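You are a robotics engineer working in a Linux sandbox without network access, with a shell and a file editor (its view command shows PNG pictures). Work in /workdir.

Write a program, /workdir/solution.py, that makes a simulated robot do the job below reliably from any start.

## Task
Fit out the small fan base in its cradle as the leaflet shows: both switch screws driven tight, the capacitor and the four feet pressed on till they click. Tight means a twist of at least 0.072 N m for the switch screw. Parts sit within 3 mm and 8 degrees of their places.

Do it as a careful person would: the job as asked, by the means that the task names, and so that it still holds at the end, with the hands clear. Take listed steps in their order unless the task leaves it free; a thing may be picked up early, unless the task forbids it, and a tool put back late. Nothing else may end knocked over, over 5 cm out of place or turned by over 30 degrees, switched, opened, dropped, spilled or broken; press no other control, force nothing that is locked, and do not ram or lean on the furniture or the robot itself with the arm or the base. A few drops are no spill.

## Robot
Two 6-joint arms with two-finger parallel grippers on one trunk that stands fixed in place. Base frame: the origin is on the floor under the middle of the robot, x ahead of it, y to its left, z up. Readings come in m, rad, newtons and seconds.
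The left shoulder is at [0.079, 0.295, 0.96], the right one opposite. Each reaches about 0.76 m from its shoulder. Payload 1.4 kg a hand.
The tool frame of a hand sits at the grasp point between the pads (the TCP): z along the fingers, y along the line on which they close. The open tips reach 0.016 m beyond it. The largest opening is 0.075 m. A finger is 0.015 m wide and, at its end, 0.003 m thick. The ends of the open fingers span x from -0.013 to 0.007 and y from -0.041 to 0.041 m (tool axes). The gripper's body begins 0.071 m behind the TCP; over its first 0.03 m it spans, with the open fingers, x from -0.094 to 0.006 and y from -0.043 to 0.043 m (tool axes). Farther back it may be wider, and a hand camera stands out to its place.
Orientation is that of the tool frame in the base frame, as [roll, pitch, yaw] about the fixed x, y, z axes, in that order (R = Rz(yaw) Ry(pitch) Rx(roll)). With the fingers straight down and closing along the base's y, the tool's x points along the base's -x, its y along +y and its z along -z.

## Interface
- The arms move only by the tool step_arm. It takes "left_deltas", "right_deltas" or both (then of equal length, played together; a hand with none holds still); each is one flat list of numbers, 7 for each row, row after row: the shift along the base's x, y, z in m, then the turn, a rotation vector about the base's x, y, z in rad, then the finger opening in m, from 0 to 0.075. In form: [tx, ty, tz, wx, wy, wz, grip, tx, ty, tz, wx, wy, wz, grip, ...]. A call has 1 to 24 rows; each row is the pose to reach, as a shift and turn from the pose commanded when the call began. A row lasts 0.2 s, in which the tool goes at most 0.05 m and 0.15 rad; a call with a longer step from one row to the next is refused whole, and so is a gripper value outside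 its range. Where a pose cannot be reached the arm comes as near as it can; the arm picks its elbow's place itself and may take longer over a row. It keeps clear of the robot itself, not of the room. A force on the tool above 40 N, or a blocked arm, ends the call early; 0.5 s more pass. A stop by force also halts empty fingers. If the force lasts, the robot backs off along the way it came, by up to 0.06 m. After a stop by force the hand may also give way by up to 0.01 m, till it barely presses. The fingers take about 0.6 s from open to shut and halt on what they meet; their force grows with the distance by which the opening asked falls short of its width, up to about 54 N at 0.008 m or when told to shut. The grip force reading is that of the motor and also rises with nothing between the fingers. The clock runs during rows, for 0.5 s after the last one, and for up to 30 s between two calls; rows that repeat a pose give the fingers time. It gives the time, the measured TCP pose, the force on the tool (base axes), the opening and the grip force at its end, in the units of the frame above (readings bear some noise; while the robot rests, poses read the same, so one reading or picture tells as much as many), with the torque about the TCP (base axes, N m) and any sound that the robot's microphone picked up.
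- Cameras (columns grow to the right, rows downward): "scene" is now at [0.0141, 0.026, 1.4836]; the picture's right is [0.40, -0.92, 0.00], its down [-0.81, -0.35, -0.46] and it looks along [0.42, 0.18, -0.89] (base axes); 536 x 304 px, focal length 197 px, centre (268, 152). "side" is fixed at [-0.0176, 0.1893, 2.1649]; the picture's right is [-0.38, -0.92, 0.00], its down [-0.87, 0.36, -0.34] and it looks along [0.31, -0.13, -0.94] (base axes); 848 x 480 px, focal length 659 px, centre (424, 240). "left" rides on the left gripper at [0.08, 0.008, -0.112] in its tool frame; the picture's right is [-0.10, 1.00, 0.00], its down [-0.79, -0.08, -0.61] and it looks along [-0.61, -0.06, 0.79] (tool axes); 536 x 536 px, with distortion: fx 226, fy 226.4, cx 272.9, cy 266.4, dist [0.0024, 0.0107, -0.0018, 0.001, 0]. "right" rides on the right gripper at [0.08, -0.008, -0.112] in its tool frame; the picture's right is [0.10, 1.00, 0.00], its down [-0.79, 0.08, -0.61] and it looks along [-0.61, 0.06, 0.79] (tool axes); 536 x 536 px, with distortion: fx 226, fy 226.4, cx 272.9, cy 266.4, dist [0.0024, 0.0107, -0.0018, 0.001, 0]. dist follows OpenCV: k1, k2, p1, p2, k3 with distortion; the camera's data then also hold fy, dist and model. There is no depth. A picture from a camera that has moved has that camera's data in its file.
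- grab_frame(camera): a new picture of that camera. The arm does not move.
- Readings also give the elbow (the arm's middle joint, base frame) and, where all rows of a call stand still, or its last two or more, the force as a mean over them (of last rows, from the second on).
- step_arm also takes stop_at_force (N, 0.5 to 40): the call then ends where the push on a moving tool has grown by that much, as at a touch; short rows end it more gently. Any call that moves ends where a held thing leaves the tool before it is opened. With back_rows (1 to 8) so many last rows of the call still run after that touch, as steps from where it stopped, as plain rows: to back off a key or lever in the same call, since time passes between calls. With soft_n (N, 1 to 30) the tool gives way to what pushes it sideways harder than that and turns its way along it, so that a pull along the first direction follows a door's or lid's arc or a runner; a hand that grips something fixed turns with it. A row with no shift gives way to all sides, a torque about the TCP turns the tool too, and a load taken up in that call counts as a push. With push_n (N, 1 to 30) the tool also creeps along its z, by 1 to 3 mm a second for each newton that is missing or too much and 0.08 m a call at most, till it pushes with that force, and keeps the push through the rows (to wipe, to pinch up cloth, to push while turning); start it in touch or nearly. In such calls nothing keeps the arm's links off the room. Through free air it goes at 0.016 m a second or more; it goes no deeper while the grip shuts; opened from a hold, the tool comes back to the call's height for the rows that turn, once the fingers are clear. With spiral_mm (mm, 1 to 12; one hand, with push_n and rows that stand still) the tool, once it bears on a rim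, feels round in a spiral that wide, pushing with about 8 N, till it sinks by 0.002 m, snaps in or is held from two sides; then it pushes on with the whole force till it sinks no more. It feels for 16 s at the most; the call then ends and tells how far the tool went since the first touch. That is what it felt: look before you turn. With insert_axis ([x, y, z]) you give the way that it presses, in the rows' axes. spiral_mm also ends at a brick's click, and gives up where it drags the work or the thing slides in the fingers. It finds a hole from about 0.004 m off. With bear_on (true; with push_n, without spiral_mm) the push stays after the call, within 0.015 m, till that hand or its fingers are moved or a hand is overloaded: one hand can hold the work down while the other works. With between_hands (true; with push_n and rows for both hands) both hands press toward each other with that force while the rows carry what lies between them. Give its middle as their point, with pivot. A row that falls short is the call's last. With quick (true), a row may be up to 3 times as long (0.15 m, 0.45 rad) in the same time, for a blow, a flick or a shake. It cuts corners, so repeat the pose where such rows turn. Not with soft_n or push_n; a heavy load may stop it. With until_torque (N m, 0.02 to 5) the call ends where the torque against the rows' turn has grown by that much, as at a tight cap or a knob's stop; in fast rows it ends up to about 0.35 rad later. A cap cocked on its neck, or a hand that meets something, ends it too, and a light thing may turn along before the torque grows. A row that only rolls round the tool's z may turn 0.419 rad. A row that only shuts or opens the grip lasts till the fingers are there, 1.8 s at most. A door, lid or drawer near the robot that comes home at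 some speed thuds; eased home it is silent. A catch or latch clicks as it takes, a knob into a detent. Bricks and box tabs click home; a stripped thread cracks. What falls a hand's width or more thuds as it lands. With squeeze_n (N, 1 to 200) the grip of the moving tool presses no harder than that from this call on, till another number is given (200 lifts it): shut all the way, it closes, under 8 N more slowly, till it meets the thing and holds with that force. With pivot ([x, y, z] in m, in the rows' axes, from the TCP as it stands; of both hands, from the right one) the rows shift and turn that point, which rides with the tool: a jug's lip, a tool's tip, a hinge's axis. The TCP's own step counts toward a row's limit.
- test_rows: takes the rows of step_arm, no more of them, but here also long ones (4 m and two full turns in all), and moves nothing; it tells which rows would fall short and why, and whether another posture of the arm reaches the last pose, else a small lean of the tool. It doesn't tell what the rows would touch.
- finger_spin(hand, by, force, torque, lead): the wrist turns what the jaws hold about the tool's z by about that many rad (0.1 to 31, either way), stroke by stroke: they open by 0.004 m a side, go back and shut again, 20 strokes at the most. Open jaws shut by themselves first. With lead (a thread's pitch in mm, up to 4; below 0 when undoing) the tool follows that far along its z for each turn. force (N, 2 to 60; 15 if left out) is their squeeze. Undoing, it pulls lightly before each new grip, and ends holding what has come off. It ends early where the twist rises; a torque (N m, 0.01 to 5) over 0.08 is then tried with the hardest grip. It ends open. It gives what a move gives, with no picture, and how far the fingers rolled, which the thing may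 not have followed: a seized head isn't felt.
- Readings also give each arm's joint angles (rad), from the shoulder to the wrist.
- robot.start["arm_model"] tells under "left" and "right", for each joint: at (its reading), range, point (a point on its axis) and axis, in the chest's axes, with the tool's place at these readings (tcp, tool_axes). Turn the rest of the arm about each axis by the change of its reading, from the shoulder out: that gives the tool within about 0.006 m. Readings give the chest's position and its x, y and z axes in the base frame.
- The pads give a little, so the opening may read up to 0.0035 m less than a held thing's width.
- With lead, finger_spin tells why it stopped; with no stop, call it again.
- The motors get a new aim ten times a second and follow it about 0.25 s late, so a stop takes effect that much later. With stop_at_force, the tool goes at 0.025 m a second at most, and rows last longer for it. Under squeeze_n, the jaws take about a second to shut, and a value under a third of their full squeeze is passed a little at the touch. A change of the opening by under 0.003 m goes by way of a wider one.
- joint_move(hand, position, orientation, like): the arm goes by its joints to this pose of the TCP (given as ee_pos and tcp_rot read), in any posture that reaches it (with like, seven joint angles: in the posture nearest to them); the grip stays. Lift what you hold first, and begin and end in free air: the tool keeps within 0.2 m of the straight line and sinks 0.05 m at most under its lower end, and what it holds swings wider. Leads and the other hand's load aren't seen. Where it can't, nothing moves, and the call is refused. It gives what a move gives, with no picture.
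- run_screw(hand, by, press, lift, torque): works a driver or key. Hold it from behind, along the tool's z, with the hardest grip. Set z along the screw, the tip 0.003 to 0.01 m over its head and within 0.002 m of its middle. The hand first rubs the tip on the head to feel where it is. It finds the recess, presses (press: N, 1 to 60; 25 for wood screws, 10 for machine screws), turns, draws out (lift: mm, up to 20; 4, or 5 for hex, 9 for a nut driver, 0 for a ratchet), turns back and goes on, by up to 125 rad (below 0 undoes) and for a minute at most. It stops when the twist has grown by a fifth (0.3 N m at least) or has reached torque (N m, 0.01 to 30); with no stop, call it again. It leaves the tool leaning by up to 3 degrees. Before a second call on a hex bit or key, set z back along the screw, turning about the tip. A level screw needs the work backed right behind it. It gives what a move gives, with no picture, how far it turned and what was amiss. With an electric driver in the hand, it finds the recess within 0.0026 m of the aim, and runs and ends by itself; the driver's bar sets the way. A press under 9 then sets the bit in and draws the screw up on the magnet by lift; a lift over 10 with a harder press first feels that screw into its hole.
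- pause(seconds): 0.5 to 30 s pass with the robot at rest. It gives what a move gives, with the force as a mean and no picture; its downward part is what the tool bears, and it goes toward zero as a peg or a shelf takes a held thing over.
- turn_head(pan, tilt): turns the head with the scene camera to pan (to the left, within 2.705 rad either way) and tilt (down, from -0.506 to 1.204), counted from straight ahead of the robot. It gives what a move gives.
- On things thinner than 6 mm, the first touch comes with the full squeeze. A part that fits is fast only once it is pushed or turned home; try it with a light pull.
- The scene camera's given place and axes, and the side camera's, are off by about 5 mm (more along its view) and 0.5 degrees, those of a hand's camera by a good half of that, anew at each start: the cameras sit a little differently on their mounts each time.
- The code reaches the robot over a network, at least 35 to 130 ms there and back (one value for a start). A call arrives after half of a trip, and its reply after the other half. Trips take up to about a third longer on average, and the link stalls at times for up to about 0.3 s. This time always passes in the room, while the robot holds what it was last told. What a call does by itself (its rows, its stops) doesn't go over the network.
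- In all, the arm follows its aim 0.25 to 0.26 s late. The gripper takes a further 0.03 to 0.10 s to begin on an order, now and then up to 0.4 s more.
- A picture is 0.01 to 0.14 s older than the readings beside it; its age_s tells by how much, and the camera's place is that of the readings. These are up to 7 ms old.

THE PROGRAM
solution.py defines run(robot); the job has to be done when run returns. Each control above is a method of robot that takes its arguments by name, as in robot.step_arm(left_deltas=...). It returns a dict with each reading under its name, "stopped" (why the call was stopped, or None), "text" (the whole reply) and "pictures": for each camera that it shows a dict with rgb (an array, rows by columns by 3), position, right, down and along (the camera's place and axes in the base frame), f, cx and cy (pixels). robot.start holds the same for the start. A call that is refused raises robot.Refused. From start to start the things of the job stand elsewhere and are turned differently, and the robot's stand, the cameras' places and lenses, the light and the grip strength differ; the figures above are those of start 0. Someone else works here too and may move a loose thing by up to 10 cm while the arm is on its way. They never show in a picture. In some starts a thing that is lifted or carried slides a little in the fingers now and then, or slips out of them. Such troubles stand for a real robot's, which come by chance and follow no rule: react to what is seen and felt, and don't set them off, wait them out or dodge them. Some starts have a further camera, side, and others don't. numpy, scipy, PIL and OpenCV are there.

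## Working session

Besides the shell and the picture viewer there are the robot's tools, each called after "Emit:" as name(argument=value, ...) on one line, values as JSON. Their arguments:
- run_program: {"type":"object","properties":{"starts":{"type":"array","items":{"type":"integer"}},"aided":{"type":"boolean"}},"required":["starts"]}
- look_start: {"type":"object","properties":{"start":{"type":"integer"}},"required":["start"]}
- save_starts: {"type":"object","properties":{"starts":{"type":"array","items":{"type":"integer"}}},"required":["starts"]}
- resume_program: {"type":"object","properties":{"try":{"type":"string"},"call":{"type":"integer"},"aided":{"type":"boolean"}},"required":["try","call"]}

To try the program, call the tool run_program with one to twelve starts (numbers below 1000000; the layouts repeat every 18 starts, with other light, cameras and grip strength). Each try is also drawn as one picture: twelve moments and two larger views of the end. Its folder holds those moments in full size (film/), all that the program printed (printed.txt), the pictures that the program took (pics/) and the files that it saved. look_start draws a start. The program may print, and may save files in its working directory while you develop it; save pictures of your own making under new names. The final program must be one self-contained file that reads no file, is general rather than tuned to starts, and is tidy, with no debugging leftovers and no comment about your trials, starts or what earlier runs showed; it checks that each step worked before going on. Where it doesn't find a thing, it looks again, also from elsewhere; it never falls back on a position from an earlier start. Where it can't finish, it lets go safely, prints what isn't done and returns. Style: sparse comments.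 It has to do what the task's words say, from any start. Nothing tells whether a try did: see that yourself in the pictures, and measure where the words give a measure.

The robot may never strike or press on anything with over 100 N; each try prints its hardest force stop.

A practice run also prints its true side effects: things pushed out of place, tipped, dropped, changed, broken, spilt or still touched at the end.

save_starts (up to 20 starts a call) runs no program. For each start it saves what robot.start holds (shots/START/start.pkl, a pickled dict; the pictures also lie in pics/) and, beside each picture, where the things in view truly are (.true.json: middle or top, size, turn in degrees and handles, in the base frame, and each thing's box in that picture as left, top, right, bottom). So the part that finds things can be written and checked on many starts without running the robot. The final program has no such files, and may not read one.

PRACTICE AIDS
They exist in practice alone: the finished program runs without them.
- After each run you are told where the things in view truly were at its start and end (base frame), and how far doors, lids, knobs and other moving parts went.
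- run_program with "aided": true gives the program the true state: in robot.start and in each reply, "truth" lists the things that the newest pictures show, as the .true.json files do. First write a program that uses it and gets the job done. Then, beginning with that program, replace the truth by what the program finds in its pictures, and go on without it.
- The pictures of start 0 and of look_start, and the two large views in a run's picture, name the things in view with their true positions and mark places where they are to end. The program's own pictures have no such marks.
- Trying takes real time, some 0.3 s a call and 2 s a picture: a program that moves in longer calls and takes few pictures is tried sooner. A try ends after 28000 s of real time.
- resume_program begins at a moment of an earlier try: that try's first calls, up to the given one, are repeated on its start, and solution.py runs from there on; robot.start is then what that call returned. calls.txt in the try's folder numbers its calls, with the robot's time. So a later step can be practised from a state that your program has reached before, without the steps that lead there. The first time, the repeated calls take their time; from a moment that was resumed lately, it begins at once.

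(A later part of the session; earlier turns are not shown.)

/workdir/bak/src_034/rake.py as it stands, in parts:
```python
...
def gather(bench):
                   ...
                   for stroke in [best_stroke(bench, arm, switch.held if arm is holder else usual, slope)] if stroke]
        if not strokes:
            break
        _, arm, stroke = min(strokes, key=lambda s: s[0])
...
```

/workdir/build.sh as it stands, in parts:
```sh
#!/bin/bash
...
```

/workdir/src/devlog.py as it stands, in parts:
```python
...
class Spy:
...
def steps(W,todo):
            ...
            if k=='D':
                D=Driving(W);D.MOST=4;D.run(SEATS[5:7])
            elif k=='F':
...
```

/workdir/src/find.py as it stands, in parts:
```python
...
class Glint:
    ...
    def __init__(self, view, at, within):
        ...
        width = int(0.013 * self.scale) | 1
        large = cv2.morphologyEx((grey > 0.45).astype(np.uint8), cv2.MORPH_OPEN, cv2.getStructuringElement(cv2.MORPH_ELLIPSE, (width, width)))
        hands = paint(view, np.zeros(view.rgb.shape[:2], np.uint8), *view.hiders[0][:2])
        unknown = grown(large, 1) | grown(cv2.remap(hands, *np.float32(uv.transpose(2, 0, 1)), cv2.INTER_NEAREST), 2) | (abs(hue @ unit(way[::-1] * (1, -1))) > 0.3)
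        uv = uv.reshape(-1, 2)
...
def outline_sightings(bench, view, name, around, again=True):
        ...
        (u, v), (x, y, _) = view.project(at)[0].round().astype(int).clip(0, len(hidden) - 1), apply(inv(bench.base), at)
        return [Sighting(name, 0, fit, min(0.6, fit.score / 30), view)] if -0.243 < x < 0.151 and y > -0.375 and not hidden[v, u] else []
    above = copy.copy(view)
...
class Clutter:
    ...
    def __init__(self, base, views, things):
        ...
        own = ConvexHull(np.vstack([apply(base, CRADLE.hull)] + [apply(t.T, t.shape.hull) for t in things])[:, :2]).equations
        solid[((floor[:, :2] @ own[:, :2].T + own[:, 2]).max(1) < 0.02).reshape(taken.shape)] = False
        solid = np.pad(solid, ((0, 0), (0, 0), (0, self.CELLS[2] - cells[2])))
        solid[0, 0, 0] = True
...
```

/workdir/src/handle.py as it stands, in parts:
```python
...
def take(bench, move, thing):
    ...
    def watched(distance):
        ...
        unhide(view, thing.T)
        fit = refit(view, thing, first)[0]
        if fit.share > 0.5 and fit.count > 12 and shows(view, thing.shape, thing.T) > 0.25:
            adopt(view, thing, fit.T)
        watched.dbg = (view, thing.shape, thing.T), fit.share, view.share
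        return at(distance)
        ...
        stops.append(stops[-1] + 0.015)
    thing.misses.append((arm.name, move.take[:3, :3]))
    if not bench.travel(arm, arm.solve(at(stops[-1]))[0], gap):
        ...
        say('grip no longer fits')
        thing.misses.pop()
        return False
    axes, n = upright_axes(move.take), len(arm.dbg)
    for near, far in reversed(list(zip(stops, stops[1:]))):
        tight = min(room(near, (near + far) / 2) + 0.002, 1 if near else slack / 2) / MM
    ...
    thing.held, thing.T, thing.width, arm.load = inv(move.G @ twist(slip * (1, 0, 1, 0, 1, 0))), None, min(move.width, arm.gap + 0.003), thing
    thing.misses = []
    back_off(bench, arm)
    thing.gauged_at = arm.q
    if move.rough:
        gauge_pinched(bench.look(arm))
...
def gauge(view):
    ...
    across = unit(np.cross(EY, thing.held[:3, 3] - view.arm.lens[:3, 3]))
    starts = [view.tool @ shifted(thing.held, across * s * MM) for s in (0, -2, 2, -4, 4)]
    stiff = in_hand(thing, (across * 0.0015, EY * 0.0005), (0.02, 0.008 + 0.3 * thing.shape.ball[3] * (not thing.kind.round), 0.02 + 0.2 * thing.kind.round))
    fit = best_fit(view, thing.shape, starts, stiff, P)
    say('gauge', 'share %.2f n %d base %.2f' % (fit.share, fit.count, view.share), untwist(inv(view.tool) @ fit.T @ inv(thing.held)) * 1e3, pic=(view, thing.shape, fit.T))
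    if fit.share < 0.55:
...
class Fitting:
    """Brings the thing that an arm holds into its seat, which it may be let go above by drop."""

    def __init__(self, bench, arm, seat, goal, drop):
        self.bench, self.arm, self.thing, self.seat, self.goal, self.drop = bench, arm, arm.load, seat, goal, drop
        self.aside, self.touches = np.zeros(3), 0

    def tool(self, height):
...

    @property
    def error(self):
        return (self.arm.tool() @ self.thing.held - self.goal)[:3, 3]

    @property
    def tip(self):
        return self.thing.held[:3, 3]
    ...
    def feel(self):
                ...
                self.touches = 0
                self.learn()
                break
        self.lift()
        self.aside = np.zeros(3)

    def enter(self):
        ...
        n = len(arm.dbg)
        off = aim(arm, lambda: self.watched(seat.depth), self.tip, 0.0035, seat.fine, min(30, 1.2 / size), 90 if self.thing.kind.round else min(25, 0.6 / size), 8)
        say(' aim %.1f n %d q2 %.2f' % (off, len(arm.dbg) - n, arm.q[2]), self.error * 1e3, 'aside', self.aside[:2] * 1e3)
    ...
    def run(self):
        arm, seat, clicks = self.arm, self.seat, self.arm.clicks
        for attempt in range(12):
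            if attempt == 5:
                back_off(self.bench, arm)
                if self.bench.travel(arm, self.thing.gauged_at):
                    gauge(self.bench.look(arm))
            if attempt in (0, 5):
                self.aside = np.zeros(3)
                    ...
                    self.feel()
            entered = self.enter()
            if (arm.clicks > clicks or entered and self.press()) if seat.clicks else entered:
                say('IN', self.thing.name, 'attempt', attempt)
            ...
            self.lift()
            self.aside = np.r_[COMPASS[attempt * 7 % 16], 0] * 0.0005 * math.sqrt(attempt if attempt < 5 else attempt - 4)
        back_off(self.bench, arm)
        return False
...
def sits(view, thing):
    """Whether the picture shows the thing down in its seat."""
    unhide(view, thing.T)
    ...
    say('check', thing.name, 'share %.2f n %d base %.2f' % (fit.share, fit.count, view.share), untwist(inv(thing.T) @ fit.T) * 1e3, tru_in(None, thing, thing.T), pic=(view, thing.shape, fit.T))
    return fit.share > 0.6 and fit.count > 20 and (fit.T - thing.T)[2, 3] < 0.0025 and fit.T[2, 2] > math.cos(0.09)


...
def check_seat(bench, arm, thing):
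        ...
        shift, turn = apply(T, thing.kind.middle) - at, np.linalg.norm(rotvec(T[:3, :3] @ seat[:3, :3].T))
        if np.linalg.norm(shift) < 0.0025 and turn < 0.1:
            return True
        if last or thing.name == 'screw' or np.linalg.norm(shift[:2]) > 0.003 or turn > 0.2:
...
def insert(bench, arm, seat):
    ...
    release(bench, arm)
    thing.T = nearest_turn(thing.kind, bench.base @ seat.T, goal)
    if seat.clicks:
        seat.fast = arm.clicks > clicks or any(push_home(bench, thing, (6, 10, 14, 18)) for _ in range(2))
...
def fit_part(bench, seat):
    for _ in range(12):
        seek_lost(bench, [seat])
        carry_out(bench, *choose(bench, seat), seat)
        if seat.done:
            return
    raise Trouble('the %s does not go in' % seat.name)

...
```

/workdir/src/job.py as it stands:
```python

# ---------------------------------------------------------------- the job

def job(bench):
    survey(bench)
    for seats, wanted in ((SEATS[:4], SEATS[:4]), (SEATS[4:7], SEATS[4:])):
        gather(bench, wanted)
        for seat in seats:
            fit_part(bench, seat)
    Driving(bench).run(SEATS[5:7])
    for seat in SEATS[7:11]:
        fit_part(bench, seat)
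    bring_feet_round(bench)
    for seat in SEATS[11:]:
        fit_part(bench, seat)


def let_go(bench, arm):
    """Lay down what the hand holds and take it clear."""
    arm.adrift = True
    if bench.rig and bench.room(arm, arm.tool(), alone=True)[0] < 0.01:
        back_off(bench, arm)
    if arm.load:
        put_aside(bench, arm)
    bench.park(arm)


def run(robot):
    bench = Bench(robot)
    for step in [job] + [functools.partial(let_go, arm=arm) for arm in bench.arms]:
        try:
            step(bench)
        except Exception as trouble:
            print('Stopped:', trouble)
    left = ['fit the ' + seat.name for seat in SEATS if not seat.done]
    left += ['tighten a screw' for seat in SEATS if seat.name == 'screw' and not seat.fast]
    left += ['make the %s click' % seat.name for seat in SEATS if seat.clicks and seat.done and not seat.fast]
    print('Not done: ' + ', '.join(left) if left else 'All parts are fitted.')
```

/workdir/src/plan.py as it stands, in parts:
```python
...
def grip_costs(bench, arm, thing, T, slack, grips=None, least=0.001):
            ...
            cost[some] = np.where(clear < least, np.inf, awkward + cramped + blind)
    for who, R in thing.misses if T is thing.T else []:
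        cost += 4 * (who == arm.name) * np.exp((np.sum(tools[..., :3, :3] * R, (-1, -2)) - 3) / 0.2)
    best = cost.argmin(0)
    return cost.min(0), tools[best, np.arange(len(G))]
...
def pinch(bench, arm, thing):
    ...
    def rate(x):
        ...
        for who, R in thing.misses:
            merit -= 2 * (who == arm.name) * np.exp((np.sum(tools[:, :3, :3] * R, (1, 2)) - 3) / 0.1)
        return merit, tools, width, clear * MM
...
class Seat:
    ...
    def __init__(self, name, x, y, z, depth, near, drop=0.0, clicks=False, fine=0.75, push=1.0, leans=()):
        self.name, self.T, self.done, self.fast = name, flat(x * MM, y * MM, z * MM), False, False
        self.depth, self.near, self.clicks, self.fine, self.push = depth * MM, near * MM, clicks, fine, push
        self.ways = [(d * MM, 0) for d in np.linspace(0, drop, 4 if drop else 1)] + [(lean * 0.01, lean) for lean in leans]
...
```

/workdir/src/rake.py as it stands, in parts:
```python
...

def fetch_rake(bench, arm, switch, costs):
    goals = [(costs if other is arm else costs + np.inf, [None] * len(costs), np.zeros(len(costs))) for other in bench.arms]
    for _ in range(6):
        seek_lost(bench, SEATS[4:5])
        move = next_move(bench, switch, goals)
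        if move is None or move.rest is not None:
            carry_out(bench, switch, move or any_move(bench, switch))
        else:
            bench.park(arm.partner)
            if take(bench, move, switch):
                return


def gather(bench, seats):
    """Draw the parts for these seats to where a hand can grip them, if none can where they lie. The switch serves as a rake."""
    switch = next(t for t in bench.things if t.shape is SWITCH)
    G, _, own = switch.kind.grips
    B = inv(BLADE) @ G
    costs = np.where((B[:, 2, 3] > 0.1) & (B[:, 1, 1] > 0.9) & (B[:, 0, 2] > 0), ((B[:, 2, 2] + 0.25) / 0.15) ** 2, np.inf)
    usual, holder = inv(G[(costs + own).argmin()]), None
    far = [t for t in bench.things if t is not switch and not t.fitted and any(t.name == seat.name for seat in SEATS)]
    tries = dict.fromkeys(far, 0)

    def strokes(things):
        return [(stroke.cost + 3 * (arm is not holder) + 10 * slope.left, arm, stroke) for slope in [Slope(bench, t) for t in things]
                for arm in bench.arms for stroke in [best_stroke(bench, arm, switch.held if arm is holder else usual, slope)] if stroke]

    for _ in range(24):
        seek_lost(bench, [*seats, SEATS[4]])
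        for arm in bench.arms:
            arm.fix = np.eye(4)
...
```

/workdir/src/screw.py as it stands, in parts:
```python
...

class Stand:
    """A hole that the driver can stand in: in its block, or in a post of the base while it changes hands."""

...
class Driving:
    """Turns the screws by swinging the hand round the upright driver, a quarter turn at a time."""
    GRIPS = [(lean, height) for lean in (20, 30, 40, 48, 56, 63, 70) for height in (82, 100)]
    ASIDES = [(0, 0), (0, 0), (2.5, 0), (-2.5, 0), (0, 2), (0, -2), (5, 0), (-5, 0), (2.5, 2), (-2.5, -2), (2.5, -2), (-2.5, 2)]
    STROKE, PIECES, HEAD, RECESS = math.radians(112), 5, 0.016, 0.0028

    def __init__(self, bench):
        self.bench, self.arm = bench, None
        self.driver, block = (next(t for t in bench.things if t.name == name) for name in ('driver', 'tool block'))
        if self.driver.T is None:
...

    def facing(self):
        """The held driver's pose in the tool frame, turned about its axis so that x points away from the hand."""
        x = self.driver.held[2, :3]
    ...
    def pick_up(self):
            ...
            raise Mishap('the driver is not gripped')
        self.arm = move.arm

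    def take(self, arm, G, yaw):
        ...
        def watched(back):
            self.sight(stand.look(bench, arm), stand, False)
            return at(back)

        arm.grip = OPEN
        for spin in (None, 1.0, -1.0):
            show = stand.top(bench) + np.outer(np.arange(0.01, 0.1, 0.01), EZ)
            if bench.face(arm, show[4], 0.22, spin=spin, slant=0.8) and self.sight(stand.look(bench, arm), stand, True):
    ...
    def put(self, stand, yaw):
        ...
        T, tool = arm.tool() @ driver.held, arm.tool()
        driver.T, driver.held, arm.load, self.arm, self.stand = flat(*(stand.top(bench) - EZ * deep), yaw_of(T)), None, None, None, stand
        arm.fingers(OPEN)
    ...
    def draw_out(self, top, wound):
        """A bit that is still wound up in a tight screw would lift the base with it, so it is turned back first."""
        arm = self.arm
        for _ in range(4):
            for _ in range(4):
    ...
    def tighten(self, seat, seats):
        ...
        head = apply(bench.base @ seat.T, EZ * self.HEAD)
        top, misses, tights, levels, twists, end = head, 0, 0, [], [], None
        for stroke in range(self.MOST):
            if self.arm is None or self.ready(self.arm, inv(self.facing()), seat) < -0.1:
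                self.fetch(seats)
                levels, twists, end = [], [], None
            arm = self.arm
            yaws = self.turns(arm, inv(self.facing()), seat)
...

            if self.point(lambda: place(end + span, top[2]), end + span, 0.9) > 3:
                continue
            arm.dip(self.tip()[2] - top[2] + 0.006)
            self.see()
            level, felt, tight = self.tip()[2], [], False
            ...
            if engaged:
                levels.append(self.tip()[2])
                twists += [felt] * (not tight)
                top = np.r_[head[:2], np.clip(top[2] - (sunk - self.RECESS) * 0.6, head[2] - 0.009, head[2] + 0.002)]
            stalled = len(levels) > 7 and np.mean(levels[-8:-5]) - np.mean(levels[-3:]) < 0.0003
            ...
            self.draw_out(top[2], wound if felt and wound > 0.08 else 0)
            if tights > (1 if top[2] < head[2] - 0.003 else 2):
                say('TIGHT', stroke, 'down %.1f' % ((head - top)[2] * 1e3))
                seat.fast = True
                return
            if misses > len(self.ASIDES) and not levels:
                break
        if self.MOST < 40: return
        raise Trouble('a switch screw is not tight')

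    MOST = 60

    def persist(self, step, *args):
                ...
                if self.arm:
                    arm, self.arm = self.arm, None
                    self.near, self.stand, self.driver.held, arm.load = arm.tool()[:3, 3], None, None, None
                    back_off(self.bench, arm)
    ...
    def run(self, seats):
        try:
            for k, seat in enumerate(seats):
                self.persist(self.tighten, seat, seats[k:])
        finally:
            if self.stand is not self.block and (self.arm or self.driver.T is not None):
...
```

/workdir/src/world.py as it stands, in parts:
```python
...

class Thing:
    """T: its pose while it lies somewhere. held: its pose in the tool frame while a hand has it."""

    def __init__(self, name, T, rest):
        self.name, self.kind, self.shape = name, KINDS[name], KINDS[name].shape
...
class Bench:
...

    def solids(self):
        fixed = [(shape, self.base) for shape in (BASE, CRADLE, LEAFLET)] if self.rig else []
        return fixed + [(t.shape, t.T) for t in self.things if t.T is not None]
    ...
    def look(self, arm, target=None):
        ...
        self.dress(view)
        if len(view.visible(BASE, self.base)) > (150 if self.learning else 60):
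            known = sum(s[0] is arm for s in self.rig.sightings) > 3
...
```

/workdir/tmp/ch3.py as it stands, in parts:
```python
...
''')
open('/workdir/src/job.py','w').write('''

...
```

View /workdir/tmp/v.png

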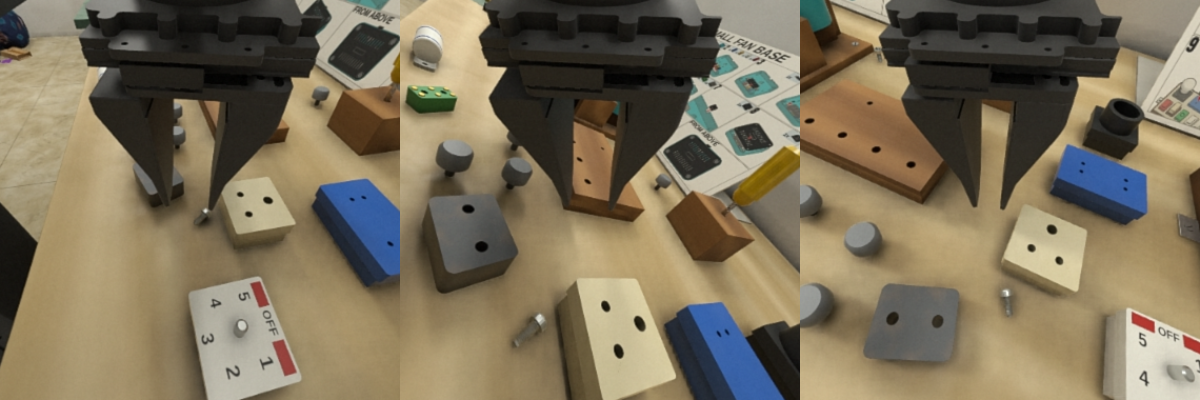

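```bash
cd /workdir; cat > tmp/ed1.py <<'E'
exec(open('/workdir/tmp/ed.py').read())
# grazing views
sub('world',"""        if len(view.visible(BASE, self.base)) > (150 if self.learning else 60):
""","""        # seen edge on, the near rim and the far rim are too easily mixed up
        rays = view.T[:3, 3] - apply(self.base, BASE.P[view.visible(BASE, self.base)])
        if np.sum(rays[:, 2] > 0.17 * np.linalg.norm(rays, axis=1)) > (150 if self.learning else 60):
""")
# take
sub('handle',"""        fit = refit(view, thing, first)[0]
        if fit.share > 0.5 and fit.count > 12 and shows(view, thing.shape, thing.T) > 0.25:
            adopt(view, thing, fit.T)
""","""        fit, seen = refit(view, thing, first)[0], shows(view, thing.shape, thing.T)
        if fit.share < 0.4 and seen > 0.5 and thing.name != 'screw':
            other = max(refit(view, thing, first, [*COMPASS[::2] * 0.003, *COMPASS[::4] * 0.006]), key=lambda fit: fit.score)
            fit = other if other.share > 0.7 else fit
        if fit.share > 0.5 and fit.count > 12 and seen > 0.25:
            adopt(view, thing, fit.T)
""")
sub('handle',"thing.misses.append((arm.name, move.take[:3, :3]))","thing.misses.append((arm.name, grip[:3, :3]))")
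sub('handle',"""    thing.misses = []
    back_off(bench, arm)
    thing.gauged_at = arm.q
""","""    thing.misses.pop()
    back_off(bench, arm)
    thing.gripped = arm.q, thing.held
""")
sub('handle',"""                if self.bench.travel(arm, self.thing.gauged_at):
                    gauge(self.bench.look(arm))
""","""                posture, held = self.thing.gripped
                if self.bench.travel(arm, posture):
                    last, self.thing.held = self.thing.held, held
                    if not gauge(self.bench.look(arm)):
                        self.thing.held = last
""")
sub('plan',"""    for who, R in thing.misses if T is thing.T else []:
        cost += 4 * (who == arm.name) * np.exp((np.sum(tools[..., :3, :3] * R, (-1, -2)) - 3) / 0.2)
""","""    for who, R in thing.misses if grips is None and least > 0 else []:
        cost += 4 * (who == arm.name) * np.exp((np.sum(tools[..., :3, :3] * (T[:3, :3] @ R), (-1, -2)).max(0) - 3) / 0.2)
""")
sub('plan',"np.sum(tools[:, :3, :3] * R, (1, 2))","np.sum(tools[:, :3, :3] * (thing.T[:3, :3] @ R), (1, 2))")
# gauge of screws
sub('handle',"""    starts = [view.tool @ shifted(thing.held, across * s * MM) for s in (0, -2, 2, -4, 4)]
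    stiff = in_hand(thing, (across * 0.0015, EY * 0.0005),""","""    shifts, doubt = ((0,), 0.0005) if thing.name == 'screw' else ((0, -2, 2, -4, 4), 0.0015)
    starts = [view.tool @ shifted(thing.held, across * s * MM) for s in shifts]
    stiff = in_hand(thing, (across * doubt, EY * 0.0005),""")
sub('handle',"""    fit = best_fit(view, thing.shape, starts, stiff, P)
    say('gauge',""","""    fit = best_fit(view, thing.shape, starts, stiff, P, (2, 1.5, 1.5) if thing.name == 'screw' else (4, 3, 2, 1.5, 1.5))
    say('gauge',""")
# aim level and asides
sub('handle',"        self.aside, self.touches = np.zeros(3), 0\n","        self.aside, self.touches, self.level = np.zeros(3), 0, seat.depth - 0.0015 * (seat.name == 'screw')\n")
sub('handle','''    """Brings the thing that an arm holds into its seat, which it may be let go above by drop."""
''','''    """Brings the thing that an arm holds into its seat, which it may be let go above by drop. It is lowered on an arc,
    which passes over the seat's middle at the level. ASIDES: where to try in turn, along and across the line of sight."""
    ASIDES = [(0, 0), (1.1, 0), (-1.1, 0), (0.5, 0.9), (2.3, -0.4), (0, 0), (-0.5, -0.9), (1.5, 0.4), (-2.3, 0.4), (3.3, 0), (1, -1.4), (-1, 1.4), (-3.3, 0)]
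''')
sub('handle',"off = aim(arm, lambda: self.watched(seat.depth), self.tip, 0.0035, seat.fine,","hover = seat.depth + 0.0035 - self.level\n        off = aim(arm, lambda: self.watched(self.level), self.tip, hover, seat.fine,")
sub('handle',"""            self.learn()
        return False

    def press""","""            self.learn()
        self.level = (self.level + np.clip(height, seat.depth - 0.005, seat.depth)) / 2
        return False

    def press""")
sub('handle',"        for attempt in range(12):\n            if attempt == 5:","        for attempt, (along, across) in enumerate(self.ASIDES):\n            if attempt == 5:")
sub('handle',"""            entered = self.enter()
""","""            sight = unit(self.tool(0)[:3, :3] @ (self.tip - arm.lens[:3, 3]) * (1, 1, 0))
            self.aside = (sight * along + np.cross(EZ, sight) * across) * MM * (1 if self.thing.kind.round else 0.7)
            entered = self.enter()
""")
sub('handle',"            self.aside = np.r_[COMPASS[attempt * 7 % 16], 0] * 0.0005 * math.sqrt(attempt if attempt < 5 else attempt - 4)\n","")
# seated screws
sub('handle',"""    return fit.share > 0.6 and fit.count > 20 and (fit.T - thing.T)[2, 3] < 0.0025 and fit.T[2, 2] > math.cos(0.09)
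""","""    low = (fit.T - thing.T)[2, 3] < 0.0025 and fit.T[2, 2] > math.cos(0.09)
    return fit.share > 0.6 and fit.count > 20 and (low or thing.name == 'screw')
""")
sub('handle','''    """Whether the picture shows the thing down in its seat."""''','''    """Whether the picture shows the thing down in its seat. A shiny screw's height does not show; it has been felt."""''')
sub('handle',"""        if np.linalg.norm(shift) < 0.0025 and turn < 0.1:
""","""        if np.linalg.norm(shift) < 0.0025 and turn < 0.1 or thing.name == 'screw' and np.linalg.norm(shift[:2]) < 0.0045:
""")
# glint
sub('find',"""        large = cv2.morphologyEx((grey > 0.45).astype(np.uint8), cv2.MORPH_OPEN, cv2.getStructuringElement(cv2.MORPH_ELLIPSE, (width, width)))
""","""        broad = cv2.morphologyEx(cv2.GaussianBlur(np.float32(grey), (0, 0), 1), cv2.MORPH_OPEN, cv2.getStructuringElement(cv2.MORPH_ELLIPSE, (width, width)))
        grey -= np.maximum(0, cv2.dilate(broad, np.ones((3, 3))))
""")
sub('find',"unknown = grown(large, 1) | grown(","unknown = grown(broad > 0.35, 1) | grown(")
sub('find',"if -0.243 < x < 0.151 and y > -0.375 and not hidden[v, u] else []","if -0.243 < x < 0.151 and (y > -0.375 or bench.things) and not hidden[v, u] else []")
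# spare places among the job's own parts
sub('find',"""        solid[((floor[:, :2] @ own[:, :2].T + own[:, 2]).max(1) < 0.02).reshape(taken.shape)] = False
""","""        beyond = (floor[:, :2] @ own[:, :2].T + own[:, 2]).max(1).reshape(taken.shape)
        solid[beyond < 0.02] = False
        # farther out, things of the bench's own colour may stand unseen
        self.floor = np.minimum(self.floor, np.maximum(0.006, 0.015 - beyond))
""")
# rake
sub('rake',"""def fetch_rake(bench, arm, switch, costs):
""",'''def fetch_rake(bench, arm, switch, costs):
    """True if the hand gets the switch by a grip that serves for raking."""
''')
sub('rake',"""        if move is None or move.rest is not None:
            carry_out(bench, switch, move or any_move(bench, switch))
        else:
            bench.park(arm.partner)
            if take(bench, move, switch):
                return
""","""        if move is None and not switch.rest and np.isfinite(grip_cost(bench, switch)):
            break
        if move is None or move.rest is not None:
            carry_out(bench, switch, move or any_move(bench, switch))
        else:
            bench.park(arm.partner)
            if take(bench, move, switch):
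                return True
    return False
""")
sub('rake',"    tries = dict.fromkeys(far, 0)\n","    tries, able = dict.fromkeys(far, 0), list(bench.arms)\n")
sub('rake',"                for arm in bench.arms for stroke in [best_stroke","                for arm in able for stroke in [best_stroke")
sub('rake',"""                fetch_rake(bench, arm, switch, costs)
""","""                if not fetch_rake(bench, arm, switch, costs):
                    able.remove(arm)
""")
sub('rake',"""    switch = next(t for t in bench.things if t.shape is SWITCH)
    G, _, own = switch.kind.grips
""","""    switch = next(t for t in bench.things if t.shape is SWITCH)
    if switch.fitted:
        return
    G, _, own = switch.kind.grips
""")
# driver
sub('screw',"        self.bench, self.arm = bench, None\n","        self.bench, self.low = bench, 0.0\n")
sub('screw',"""    def facing(self):
""","""    @property
    def arm(self):
        return next((arm for arm in self.bench.arms if arm.load is self.driver), None)

    def facing(self):
""")
sub('screw',"        self.arm = move.arm\n","        self.low = 0.0\n")
sub('screw',"""        stand.look(bench, arm)
        slip = untwist(inv(at(0)) @ arm.tool())
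        driver.held = inv(G @ twist(slip * (1, 0, 1, 0, 1, 0))) @ flat(0, 0, 0, yaw_of(driver.T) - yaw)
        depth, start = stand.top(bench)[2] - driver.T[2, 3], arm.tool()
        driver.T, driver.width, arm.load, self.arm, self.stand = None, 0.0234, driver, arm, None
""","""        view = stand.look(bench, arm)
        depth, start = stand.top(bench)[2] - driver.T[2, 3], arm.tool()
        slip = untwist(inv(at(0)) @ start)
        driver.held = inv(G @ twist(slip * (1, 0, 1, 0, 1, 0))) @ flat(0, 0, 0, yaw_of(driver.T) - yaw)
        if abs(depth - stand.depth) < 0.005:
            driver.held, depth = driver.held @ pose(None, EZ * (depth - stand.depth)), stand.depth
        driver.held = driver.held @ pushed_over(view, start @ driver.held)
        driver.T, driver.width, arm.load, self.stand, self.low = None, 0.0234, driver, None, 0.0
""")
sub('screw',"""class Stand:
""",'''def pushed_over(view, T):
    """The closing pads may tip the driver farther along them, but its tip stays in its hole: the turn that the picture shows."""
    slide, eye = handle_end(view, T), apply(inv(T), view.T[:3, 3])
    if slide is None:
        return np.eye(4)
    lean = np.clip(-slide * (eye[2] - 0.06 - slide) ** -1 * (math.hypot(*eye[:2]) - 0.0063) / 0.055, -0.15, 0.15)
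    say('  pushed over', slide * 1e3, lean * 1e3)
    return pose(rot(np.cross(EZ, unit(eye * (1, 1, 0))) * lean), EZ * 0.005) @ pose(None, -EZ * 0.005)


class Stand:
''')
sub('screw',"        driver.T, driver.held, arm.load, self.arm, self.stand = flat(*(stand.top(bench) - EZ * deep), yaw_of(T)), None, None, None, stand","        driver.T, driver.held, arm.load, self.stand = flat(*(stand.top(bench) - EZ * stand.depth), yaw_of(T)), None, None, stand")
sub('screw',"                    arm, self.arm = self.arm, None\n","                    arm = self.arm\n")
sub('screw',"""        top, misses, tights, levels, twists, end = head, 0, 0, [], [], None
        for stroke in range(self.MOST):
            if self.arm is None or self.ready(self.arm, inv(self.facing()), seat) < -0.1:
                self.fetch(seats)
                levels, twists, end = [], [], None
""","""        top, misses, tights, levels, twists, end = head - EZ * self.low, 0, 0, [], [], None
        for stroke in range(70):
            if self.arm is None or misses == len(self.ASIDES) or self.ready(self.arm, inv(self.facing()), seat) < -0.1:
                top = top + EZ * self.low
                self.fetch(seats)
                levels, twists, end = [], [], None
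""")
sub('screw',"""                levels.append(self.tip()[2])
""","""                if not levels and not strokes:
                    self.low = np.clip((head - top)[2] + sunk - self.RECESS, -0.003, 0.006)
                strokes += 1
                levels.append(self.tip()[2])
""")
sub('screw',"top, misses, tights, levels, twists, end = head - EZ * self.low, 0, 0, [], [], None","top, strokes, misses, tights, levels, twists, end = head - EZ * self.low, 0, 0, 0, [], [], None")
sub('screw',"                if not levels and not strokes:\n","                if not strokes:\n")
sub('screw',"head[2] - 0.009, head[2] + 0.002)]","head[2] - 0.012, head[2] + 0.003)]")
sub('screw',"            if tights > (1 if top[2] < head[2] - 0.003 else 2):","            if tights > (1 if top[2] < head[2] - 0.003 - self.low else 2):")
sub('screw',"""            if misses > len(self.ASIDES) and not levels:
                break
        if self.MOST < 40: return
        raise Trouble('a switch screw is not tight')

    MOST = 60
""","""            if misses > 1.7 * len(self.ASIDES):
                break
        raise Trouble('a switch screw is not tight')
""")
sub('screw',"""        try:
            for k, seat in enumerate(seats):
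""","""        seats = [seat for seat in seats if not seat.fast]
        if self.arm is None and self.stand is None:
            self.find()
        try:
            for k, seat in enumerate(seats):
""")
E
cp -r src bak/src_034c; python tmp/ed1.py; grep -n "self.arm = \|self.arm, " src/screw.py
```

```text
218:        arm, tool = self.arm, self.tool(point, yaw)
229:        off = aim(self.arm, watched, self.driver.held[:3, 3], 0.005, fine, 30, 70, 6)
234:        bench, arm, driver = self.bench, self.arm, self.driver
309:            puts = post.yaws(bench, self.arm, inv(self.facing()), driver) if self.arm else np.zeros(9)
341:        if bench.face(self.arm, block.at, 0.24, show=block.skin) and self.block.look(bench, self.arm) and self.block.lost:
344:            arm, G = self.arm, inv(self.facing())
401:            if self.arm is None or misses == len(self.ASIDES) or self.ready(self.arm, inv(self.facing()), seat) < -0.1:
```

```bash
cd /workdir; cat > tmp/ed2.py <<'E'
exec(open('/workdir/tmp/ed.py').read())
sub('screw',"        driver.held = driver.held @ pushed_over(view, start @ driver.held)\n","        if stand is not self.block:\n            driver.held = driver.held @ pushed_over(view, start @ driver.held)\n")
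sub('screw',"np.clip(-slide * (eye[2] - 0.06 - slide) ** -1 * (math.hypot(*eye[:2]) - 0.0063) / 0.055, -0.15, 0.15)","np.clip(-slide * math.hypot(*eye[:2]) / (eye[2] - 0.06 - slide) / 0.07, -0.15, 0.15)")
sub('screw',"        self.bench, self.low = bench, 0.0\n","        self.bench, self.low, self.down = bench, 0.0, dict.fromkeys(SEATS, 0.0)\n")
sub('screw','''a quarter turn at a time."""''','''a quarter turn at a time.
    low: how much too low the tip is reckoned in this grip. down: how far each screw has gone."""''')
sub('screw',"STROKE, PIECES, HEAD, RECESS = math.radians(112), 5, 0.016, 0.0028","STROKE, PIECES, HEAD, RECESS, TRAVEL = math.radians(112), 5, 0.016, 0.0028, 0.0047")
sub('screw',"top, strokes, misses, tights, levels, twists, end = head - EZ * self.low, 0, 0, 0, [], [], None","top, misses, tights, levels, twists, end = head - EZ * (self.low + self.down[seat]), 0, 0, [], [], None")
sub('screw',"""                top = top + EZ * self.low
                self.fetch(seats)
                levels, twists, end = [], [], None
""","""                self.fetch(seats)
                top, levels, twists, end = head - EZ * np.clip(self.down[seat], 0, self.TRAVEL), [], [], None
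""")
sub('screw',"""        for stroke in range(70):
""","""        for stroke in range(70):
            bench.mind_time()
""")
sub('screw',"""                if not strokes:
                    self.low = np.clip((head - top)[2] + sunk - self.RECESS, -0.003, 0.006)
                strokes += 1
""","")
sub('screw',"head[2] - 0.012, head[2] + 0.003)]\n","head[2] - 0.012, head[2] + 0.003)]\n                self.down[seat] = (head - top)[2] - self.low\n")
sub('screw',"            if tights > (1 if top[2] < head[2] - 0.003 - self.low else 2):","            if tights > (1 if self.down[seat] > 0.003 else 2):")
sub('screw',"                seat.fast = True\n","                seat.fast, self.low = True, np.clip((head - top)[2] - self.TRAVEL, -0.002, 0.005)\n")
sub('screw',"""            if self.point(lambda: place(end + span, top[2]), end + span, 0.9) > 3:
                continue
""","""            if self.point(lambda: place(end + span, top[2]), end + span, 0.9) > 3:
                top = top + EZ * np.clip(self.tip()[2] - top[2] - 0.007, 0, 0.002)
                continue
""")
sub('screw',"misses == len(self.ASIDES) or self.ready","misses == len(self.ASIDES) and end is not None or self.ready")
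sub('world',"""    def solids(self):
        fixed""","""    def mind_time(self):
        if max(arm.reply['t'] for arm in self.arms) > PATIENCE:
            raise TimeoutError('the job takes too long')

    def solids(self):
        fixed""")
sub('world',"\n\n\nclass Thing:","\nPATIENCE = 5000\n\n\nclass Thing:")
sub('rake',"    for _ in range(24):\n","    for _ in range(24):\n        bench.mind_time()\n")
sub('handle',"    for _ in range(12):\n        seek_lost(bench, [seat])\n        carry_out(bench, *choose(bench, seat), seat)\n        if seat.done:\n            return\n",
"    for _ in range(10):\n        bench.mind_time()\n        seek_lost(bench, [seat])\n        carry_out(bench, *choose(bench, seat), seat)\n        if seat.done:\n            return\n")
sub('handle',"    thing.T = nearest_turn(thing.kind, bench.base @ seat.T, goal)\n","    thing.T, seat.thing = nearest_turn(thing.kind, bench.base @ seat.T, goal), thing\n")
sub('plan',"        self.name, self.T, self.done, self.fast = name, flat(x * MM, y * MM, z * MM), False, False\n","        self.name, self.T, self.thing, self.done, self.fast = name, flat(x * MM, y * MM, z * MM), None, False, False\n")
open('/workdir/src/job.py','w').write('''

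# ---------------------------------------------------------------- the job

def free_hand(bench, arm, keep=()):
    """Take the hand clear and lay down what it holds."""
    arm.adrift = True
    with contextlib.suppress(Dropped):
        if bench.rig and bench.room(arm, arm.tool(), alone=True)[0] < 0.01:
            back_off(bench, arm)
        if arm.load and arm.load.name not in keep:
            with contextlib.suppress(Missing):
                lay_down(bench, arm)
    if arm.load and arm.gap < 0.002:
        look_for_dropped(bench, arm)


def persist(bench, step, remedy=None):
    """Do a step of the job. After trouble the hands are freed, the remedy is applied, and the step is begun again."""
    for attempt in range(4):
        try:
            for arm in bench.arms if attempt else []:
                free_hand(bench, arm, keep=['driver'])
            if attempt and remedy:
                remedy()
            return step()
        except Exception as error:
            trouble()
            if attempt == 3 or isinstance(error, TimeoutError):
                raise


def fit_parts(bench, seats):
    for seat in seats:
        persist(bench, lambda: seat.done or fit_part(bench, seat), lambda: gather(bench, [seat]))


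def drive_screws(bench, seats):
    def reseat():
        for seat in seats if driving.arm is None else []:
            if seat.done and not seat.fast:
                seat.done = seat.thing.fitted = check_seat(bench, bench.arms[0], seat.thing)
            if not seat.done:
                fit_part(bench, seat)

    driving = persist(bench, lambda: Driving(bench))
    persist(bench, lambda: driving.run(seats), reseat)


def job(bench):
    keys, switch, screws, inner, outer = SEATS[:4], SEATS[4:5], SEATS[5:7], SEATS[7:11], SEATS[11:]
    survey(bench)
    persist(bench, lambda: gather(bench, keys))
    fit_parts(bench, keys)
    persist(bench, lambda: gather(bench, switch + screws + inner + outer))
    fit_parts(bench, switch + screws)
    drive_screws(bench, screws)
    fit_parts(bench, inner)
    persist(bench, lambda: bring_feet_round(bench))
    fit_parts(bench, outer)


def run(robot):
    bench = Bench(robot)
    ending = [functools.partial(step, arm=arm) for step in (free_hand, Bench.park) for arm in bench.arms]
    for step in [job] + ending:
        try:
            step(bench)
        except Exception as error:
            print('Stopped:', error)
    left = ['fit the ' + seat.name for seat in SEATS if not seat.done]
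    left += ['tighten a screw' for seat in SEATS if seat.name == 'screw' and not seat.fast]
    left += ['make the %s click' % seat.name for seat in SEATS if seat.clicks and seat.done and not seat.fast]
    left += ['put back the driver' for thing in bench.things if thing.name == 'driver' and (thing.T is None or thing.rest)]
    print('Not done: ' + ', '.join(left) if left else 'All parts are fitted.')
''')
E
python tmp/ed2.py; cat tmp/dry.py | cut -c1-200 | head -60; cat tmp/dryall.sh
```

```text
# dry run on a true bench with a perfect kinematic robot and blind cameras
exec(open('/workdir/tmp/st.py').read())
import time
class Dry:
    Refused=KeyError
    def __init__(s): s.n=0;s.t=0;s.truth=None;s.log=sys.stdout
def load(st):
    W=thaw(None,pickle.load(open(f'/workdir/tmp/tb{st}.pkl','rb')));W.learning=False
    for a in W.arms: a.fix=np.eye(4);a.clicks=0;a.play=np.zeros(6)
    for s in SEATS: s.done=False
    return W
SPY=Dry();cv2.imwrite=lambda *a:0
def note(a,q): a.q=np.array(q);a.sent=a.chain.fk(a.q);a.reply={'stopped':None,'text':'',a.name+'_ft_torque':[0,0,0]};SPY.n+=1
def follow(a,path,grip=None,**k): note(a,path[-1]);a.gap=a.gap if a.load else a.grip;return True
def settle(a,goal,w,offset=0,tries=0): note(a,a.solve(shifted(goal(),EZ*(np.ravel(offset*np.ones(6))[2]*0.002)))[0]);return 0
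def dip(a,d,f=0,at=None): note(a,a.solve(shifted(a.tool(),-EZ*d*(not FEEL[0] or d>0.0035)))[0]);a.clicks+=f>15
FEEL=[0];_feel=Fitting.feel
def feel(s): FEEL[0]=1;_feel(s);FEEL[0]=0
Fitting.feel=feel
def shake(a,path,*k): note(a,path[-1])
def fingers(a,g): a.grip=g;a.gap=g if g else WIDTH[0]
WIDTH=[0.022];Arm.follow,Arm.settle,Arm.dip,Arm.shake,Arm.fingers=follow,settle,dip,shake,fingers
PIC=pickle.load(open('/workdir/runs/017_start50/log.pkl','rb'))['start']['pictures']
class Cam:
    def grab_frame(s,camera): return {'pictures':{camera:dict(PIC[camera],rgb=np.full((536,536,3),128,np.uint8))}}
_take=take
def take(b,m,t): WIDTH[0]=m.width-0.0015;r=_take(b,m,t);WIDTH[0]=0.022;return r
_confirm=confirm
def confirm(b,v,t):
    T=t.T;r=_confirm(b,v,t);t.T=T;v.arm.fix=np.eye(4);return None if r is None else True
def recover(b,t,n,v=()): t.T=shifted(t.T,(n-t.at)*(1,1,0))
_gauge=gauge
def gauge(v): _gauge(v);return True
_sits=sits
BAD=[int(os.environ.get('BAD',0))]
def sits(v,t): _sits(v,t);BAD[0]-=1;return BAD[0]<0
_sight=Driving.sight
Driving.sight=lambda s,*a:(_sight(s,*a),True)[1]
_look=Stand.look
def look(s,*a): v=_look(s,*a);s.lost=False;return v
Stand.look=look
if __name__=='x' and len(sys.argv)>2:
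    W=load(int(sys.argv[1]));W.robot=Cam();checkpoint=lambda *a:0
    steps(W,eval(sys.argv[2]))
#!/bin/bash
cd /workdir; echo $2 | tr ' ' '\n' | xargs -P2 -I{} sh -c "python tmp/dry.py {} \"$1\" > tmp/dry/{}.txt 2>&1"
```

```bash
cd /workdir; sed -i "s/D=Driving(W);D.MOST=4;D.run/D=Driving(W);D.run/" src/devlog.py; cat > tmp/efull.py <<'E'
PATIENCE=3900
_persist=persist
def persist(bench,step,remedy=None):
    try: return _persist(bench,step,remedy)
    except TimeoutError: raise
    except Exception:
        say('GIVEN UP')
        for a in bench.arms:
            if a.load:
                t=a.load;a.load=None;t.T=None;t.fitted=True;bench.park(a);a.fingers(OPEN)
    finally:
        persist.k+=1;say('STEP',persist.k);checkpoint(bench,str(persist.k))
persist.k=0
_survey=survey
def survey(W):
    _survey(W);checkpoint(W,'survey')
    if SPY.truth: patch(W)
_run=run
def run(robot):
    robot=Spy(robot)
    _run(robot)
    finish(robot)
E
./build.sh src/devlog.py && python tmp/names.py; head -5 tmp/st.py | cut -c1-200; sed -i "s/a.reply={'stopped':None,/a.reply={'t':0,'stopped':None,/" tmp/dry.py; time tmp/dryall.sh "['K',0,1,2,3,'L',4,5,6,'R']" "0 9"; grep -hE "EXC|Trace|Error|move|stroke|relay|winding" tmp/dry/0.txt tmp/dry/9.txt | cut -c1-110
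```

```text
undefined {'STATE'}
import sys,glob,os
__name__='x'
for f in 'kin shape see parts hand kinds arm world find plan handle rake screw job devlog'.split():
    if os.path.exists(f'/workdir/src/{f}.py'): exec(open(f'/workdir/src/{f}.py').read())
def state(run,tag):
0 0s move red key left cost 0.3 tilt 6 None 0.0 
14 0s move white key left cost 0.3 tilt 12 None 0.0 
26 0s move yellow key left cost 0.8 tilt 6 None 0.0 
38 0s move blue key left cost 0.7 tilt 0 None 0.0 
52 0s stroke screw right cost -4.8 [-120.1   50.   165.     0.     0.3    0.2  -54. ] ['screw']
60 0s stroke screw right cost -5.2 [-120.1   50.  -180.     0.     0.     0.2  -54. ] ['screw']
78 0s move switch left cost 0.6 tilt 6 None 0.0 
91 0s move screw right cost 9.3 tilt 48 0 0.0 
106 0s move screw left cost 1.0 tilt 0 None 0.0 
123 0s move screw right cost 4.3 tilt 42 None 0.0 
144 0s relay [-56.  -81.   76.8] left 48.0 0.1
161 0s relay back [-56.  -81.   76.8] right 48.0 0.1
0 0s stroke yellow key left cost 0.3 [-104.8   30.    15.   -17.2    1.6    1.1  -24.5] ['yellow key']
7 0s stroke yellow key left cost 0.3 [-104.8   30.    15.   -17.2    1.6    1.1  -24.5] ['yellow key']
24 0s move red key left cost 0.3 tilt 12 None 0.0 
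37 0s move white key left cost 0.3 tilt 18 None 0.0 
37 0s winding
42 0s winding
49 0s move yellow key left cost 2.4 tilt 6 None 0.0 
65 0s move blue key left cost 2.2 tilt 0 None 0.0 
78 0s move switch left cost 0.3 tilt 12 None 0.0 
91 0s move screw left cost 1.0 tilt 0 None 0.0 
107 0s move screw left cost 1.0 tilt 0 None 0.0 
122 0s EXC Traceback (most recent call last):
Traceback (most recent call last):
RuntimeError: generator raised StopIteration
real	1m8.958s
user	2m1.367s
sys	0m1.569s
```

```bash
cd /workdir; grep -A16 EXC tmp/dry/9.txt | cut -c1-170
```

```text
122 0s EXC Traceback (most recent call last):
  File "<string>", line 85, in <genexpr>
StopIteration

The above exception was the direct cause of the following exception:

Traceback (most recent call last):
  File "<string>", line 123, in steps
  File "<string>", line 85, in __init__
RuntimeError: generator raised StopIteration

122 0s STEP R real 0 s
```

```bash
cd /workdir; cat > tmp/wk.py <<'E'
exec(open('/workdir/tmp/pv.py').read())
cv2.imwrite=lambda *a:0
run='034_start126';W=state(run,'4')
sc=[t for t in W.things if t.name=='screw'];print([t.at for t in sc]);me=min(sc,key=lambda t:t.at[0]-0*t.at[1] if t.rest else 9);me.T=None
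V=[]
for n,v,t in views(run,W,504,560):
    near=np.array([.44,-.245,.75])
    S=study(W,v,['screw']);O=outline_sightings(W,v,'screw',near)
    V.append(v)
    print(n,[((s.at*1e3).round().astype(int).tolist(),round(s.score,2)) for s in S if s.score>.2],'O',[((s.at*1e3).round().astype(int).tolist(),round(s.score,2)) for s in O])
    if n==508:
        w=screw_ways(V,np.array([.447,-.245,.745]));print(w[0][:2],w[0][2][:3,2:].T*1e3,lead(w,w[0][2]))
E
python tmp/wk.py | cut -c1-150 | head -16
cat > tmp/wk2.py <<'E'
import sys;sys.argv=['x']
exec(open('/workdir/tmp/dry.py').read())
W=load(2);W.robot=Cam()
for a in W.arms: a.reply={'t':0}
_sd=release;N=[0]
def release(b,a):
    N[0]+=1
    if N[0]==2: raise Trouble('test')
    if N[0]==4: raise ValueError('test')
    _sd(b,a)
survey=lambda b:0
Driving.tighten=lambda s,seat,seats:(s.fetch(seats) if s.arm is None else 0,setattr(seat,'fast',True))
Bench=lambda r:W
Bench.park=type(W).park
run(None)
E
python tmp/wk2.py | grep -E "EXC|Error|Stopped|Not done|All parts|move|set down" | cut -c1-100 | head -12;  
```

```text
[array([0.5, 0. , 0.7]), array([0.6, 0. , 0.7])]
504 [] O [([449, -238, 744], np.float64(0.44))]
506 [([295, 182, 744], np.float64(0.63))] O [([476, -230, 744], np.float64(0.54))]
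508 [] O [([450, -240, 744], 0.6)]
(np.float64(96.99999999999999), 1) [[ 852.9  492.4  173.6]
 [ 443.3 -241.7  742.5]] 18.06126069184853
510 [] O [([450, -237, 744], np.float64(0.55))]
512 [] O [([453, -238, 744], 0.6)]
514 [([454, -239, 744], np.float64(0.25))] O [([454, -237, 744], 0.6)]
516 [] O []
518 [] O [([449, -240, 744], 0.6)]
520 [] O [([450, -240, 744], 0.6)]
523 [] O []
526 [] O [([449, -238, 744], 0.6)]
529 [] O []
532 [] O []
0 0s move red key left cost 0.3 tilt 12 None 0.0 
14 0s move white key left cost 0.3 tilt 12 None 0.0 
24 0s EXC test
33 0s set down [  0.1  -0.  -11. ] [0.42 0.18 0.75] []
33 0s move white key left cost 0.3 tilt 12 None 0.0 
43 0s EXC Traceback (most recent call last):
    if N[0]==4: raise ValueError('test')
ValueError: test
52 0s set down [  0.1  -0.  -11. ] [0.42 0.18 0.75] []
52 0s move white key left cost 0.3 tilt 12 None 0.0 
64 0s move yellow key left cost 0.4 tilt 18 None 0.0 
76 0s move blue key left cost 0.6 tilt 6 None 0.0 
```

```bash
cd /workdir; python tmp/wk2.py | tail -2 | cut -c1-200; ./build.sh src/devlog.py tmp/efull.py; python tmp/names.py; rm -rf bak/src_035; cp -r src bak/src_035; df -h /workdir | tail -1; du -sh runs
```

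```text
Stopped: generator raised StopIteration
Not done: fit the capacitor, fit the terminal, fit the weight, fit the grommet, fit the plate, fit the foot, fit the foot, fit the foot, fit the foot, tighten a screw, tighten a screw
undefined {'STATE'}
/dev/vda        252G   15G   68G  18% /
13G	runs
```

```bash
cd /workdir; sed -i 's/load(2)/load(0)/' tmp/wk2.py; python tmp/wk2.py | grep -E "EXC|Error|Stopped|Not done|All parts|stood|File" | cut -c1-160 | tail
```

```text
  File "<string>", line 592, in fit_part
  File "<string>", line 567, in carry_out
  File "<string>", line 535, in insert
  File "/workdir/tmp/wk2.py", line 9, in release
    if N[0]==4: raise ValueError('test')
ValueError: test
192 0s stood deep 45.1 yaw off home 26 []
209 0s stood deep 45.0 yaw off home 26 []
225 0s stood deep 45.1 yaw off home -0 []
All parts are fitted.
```

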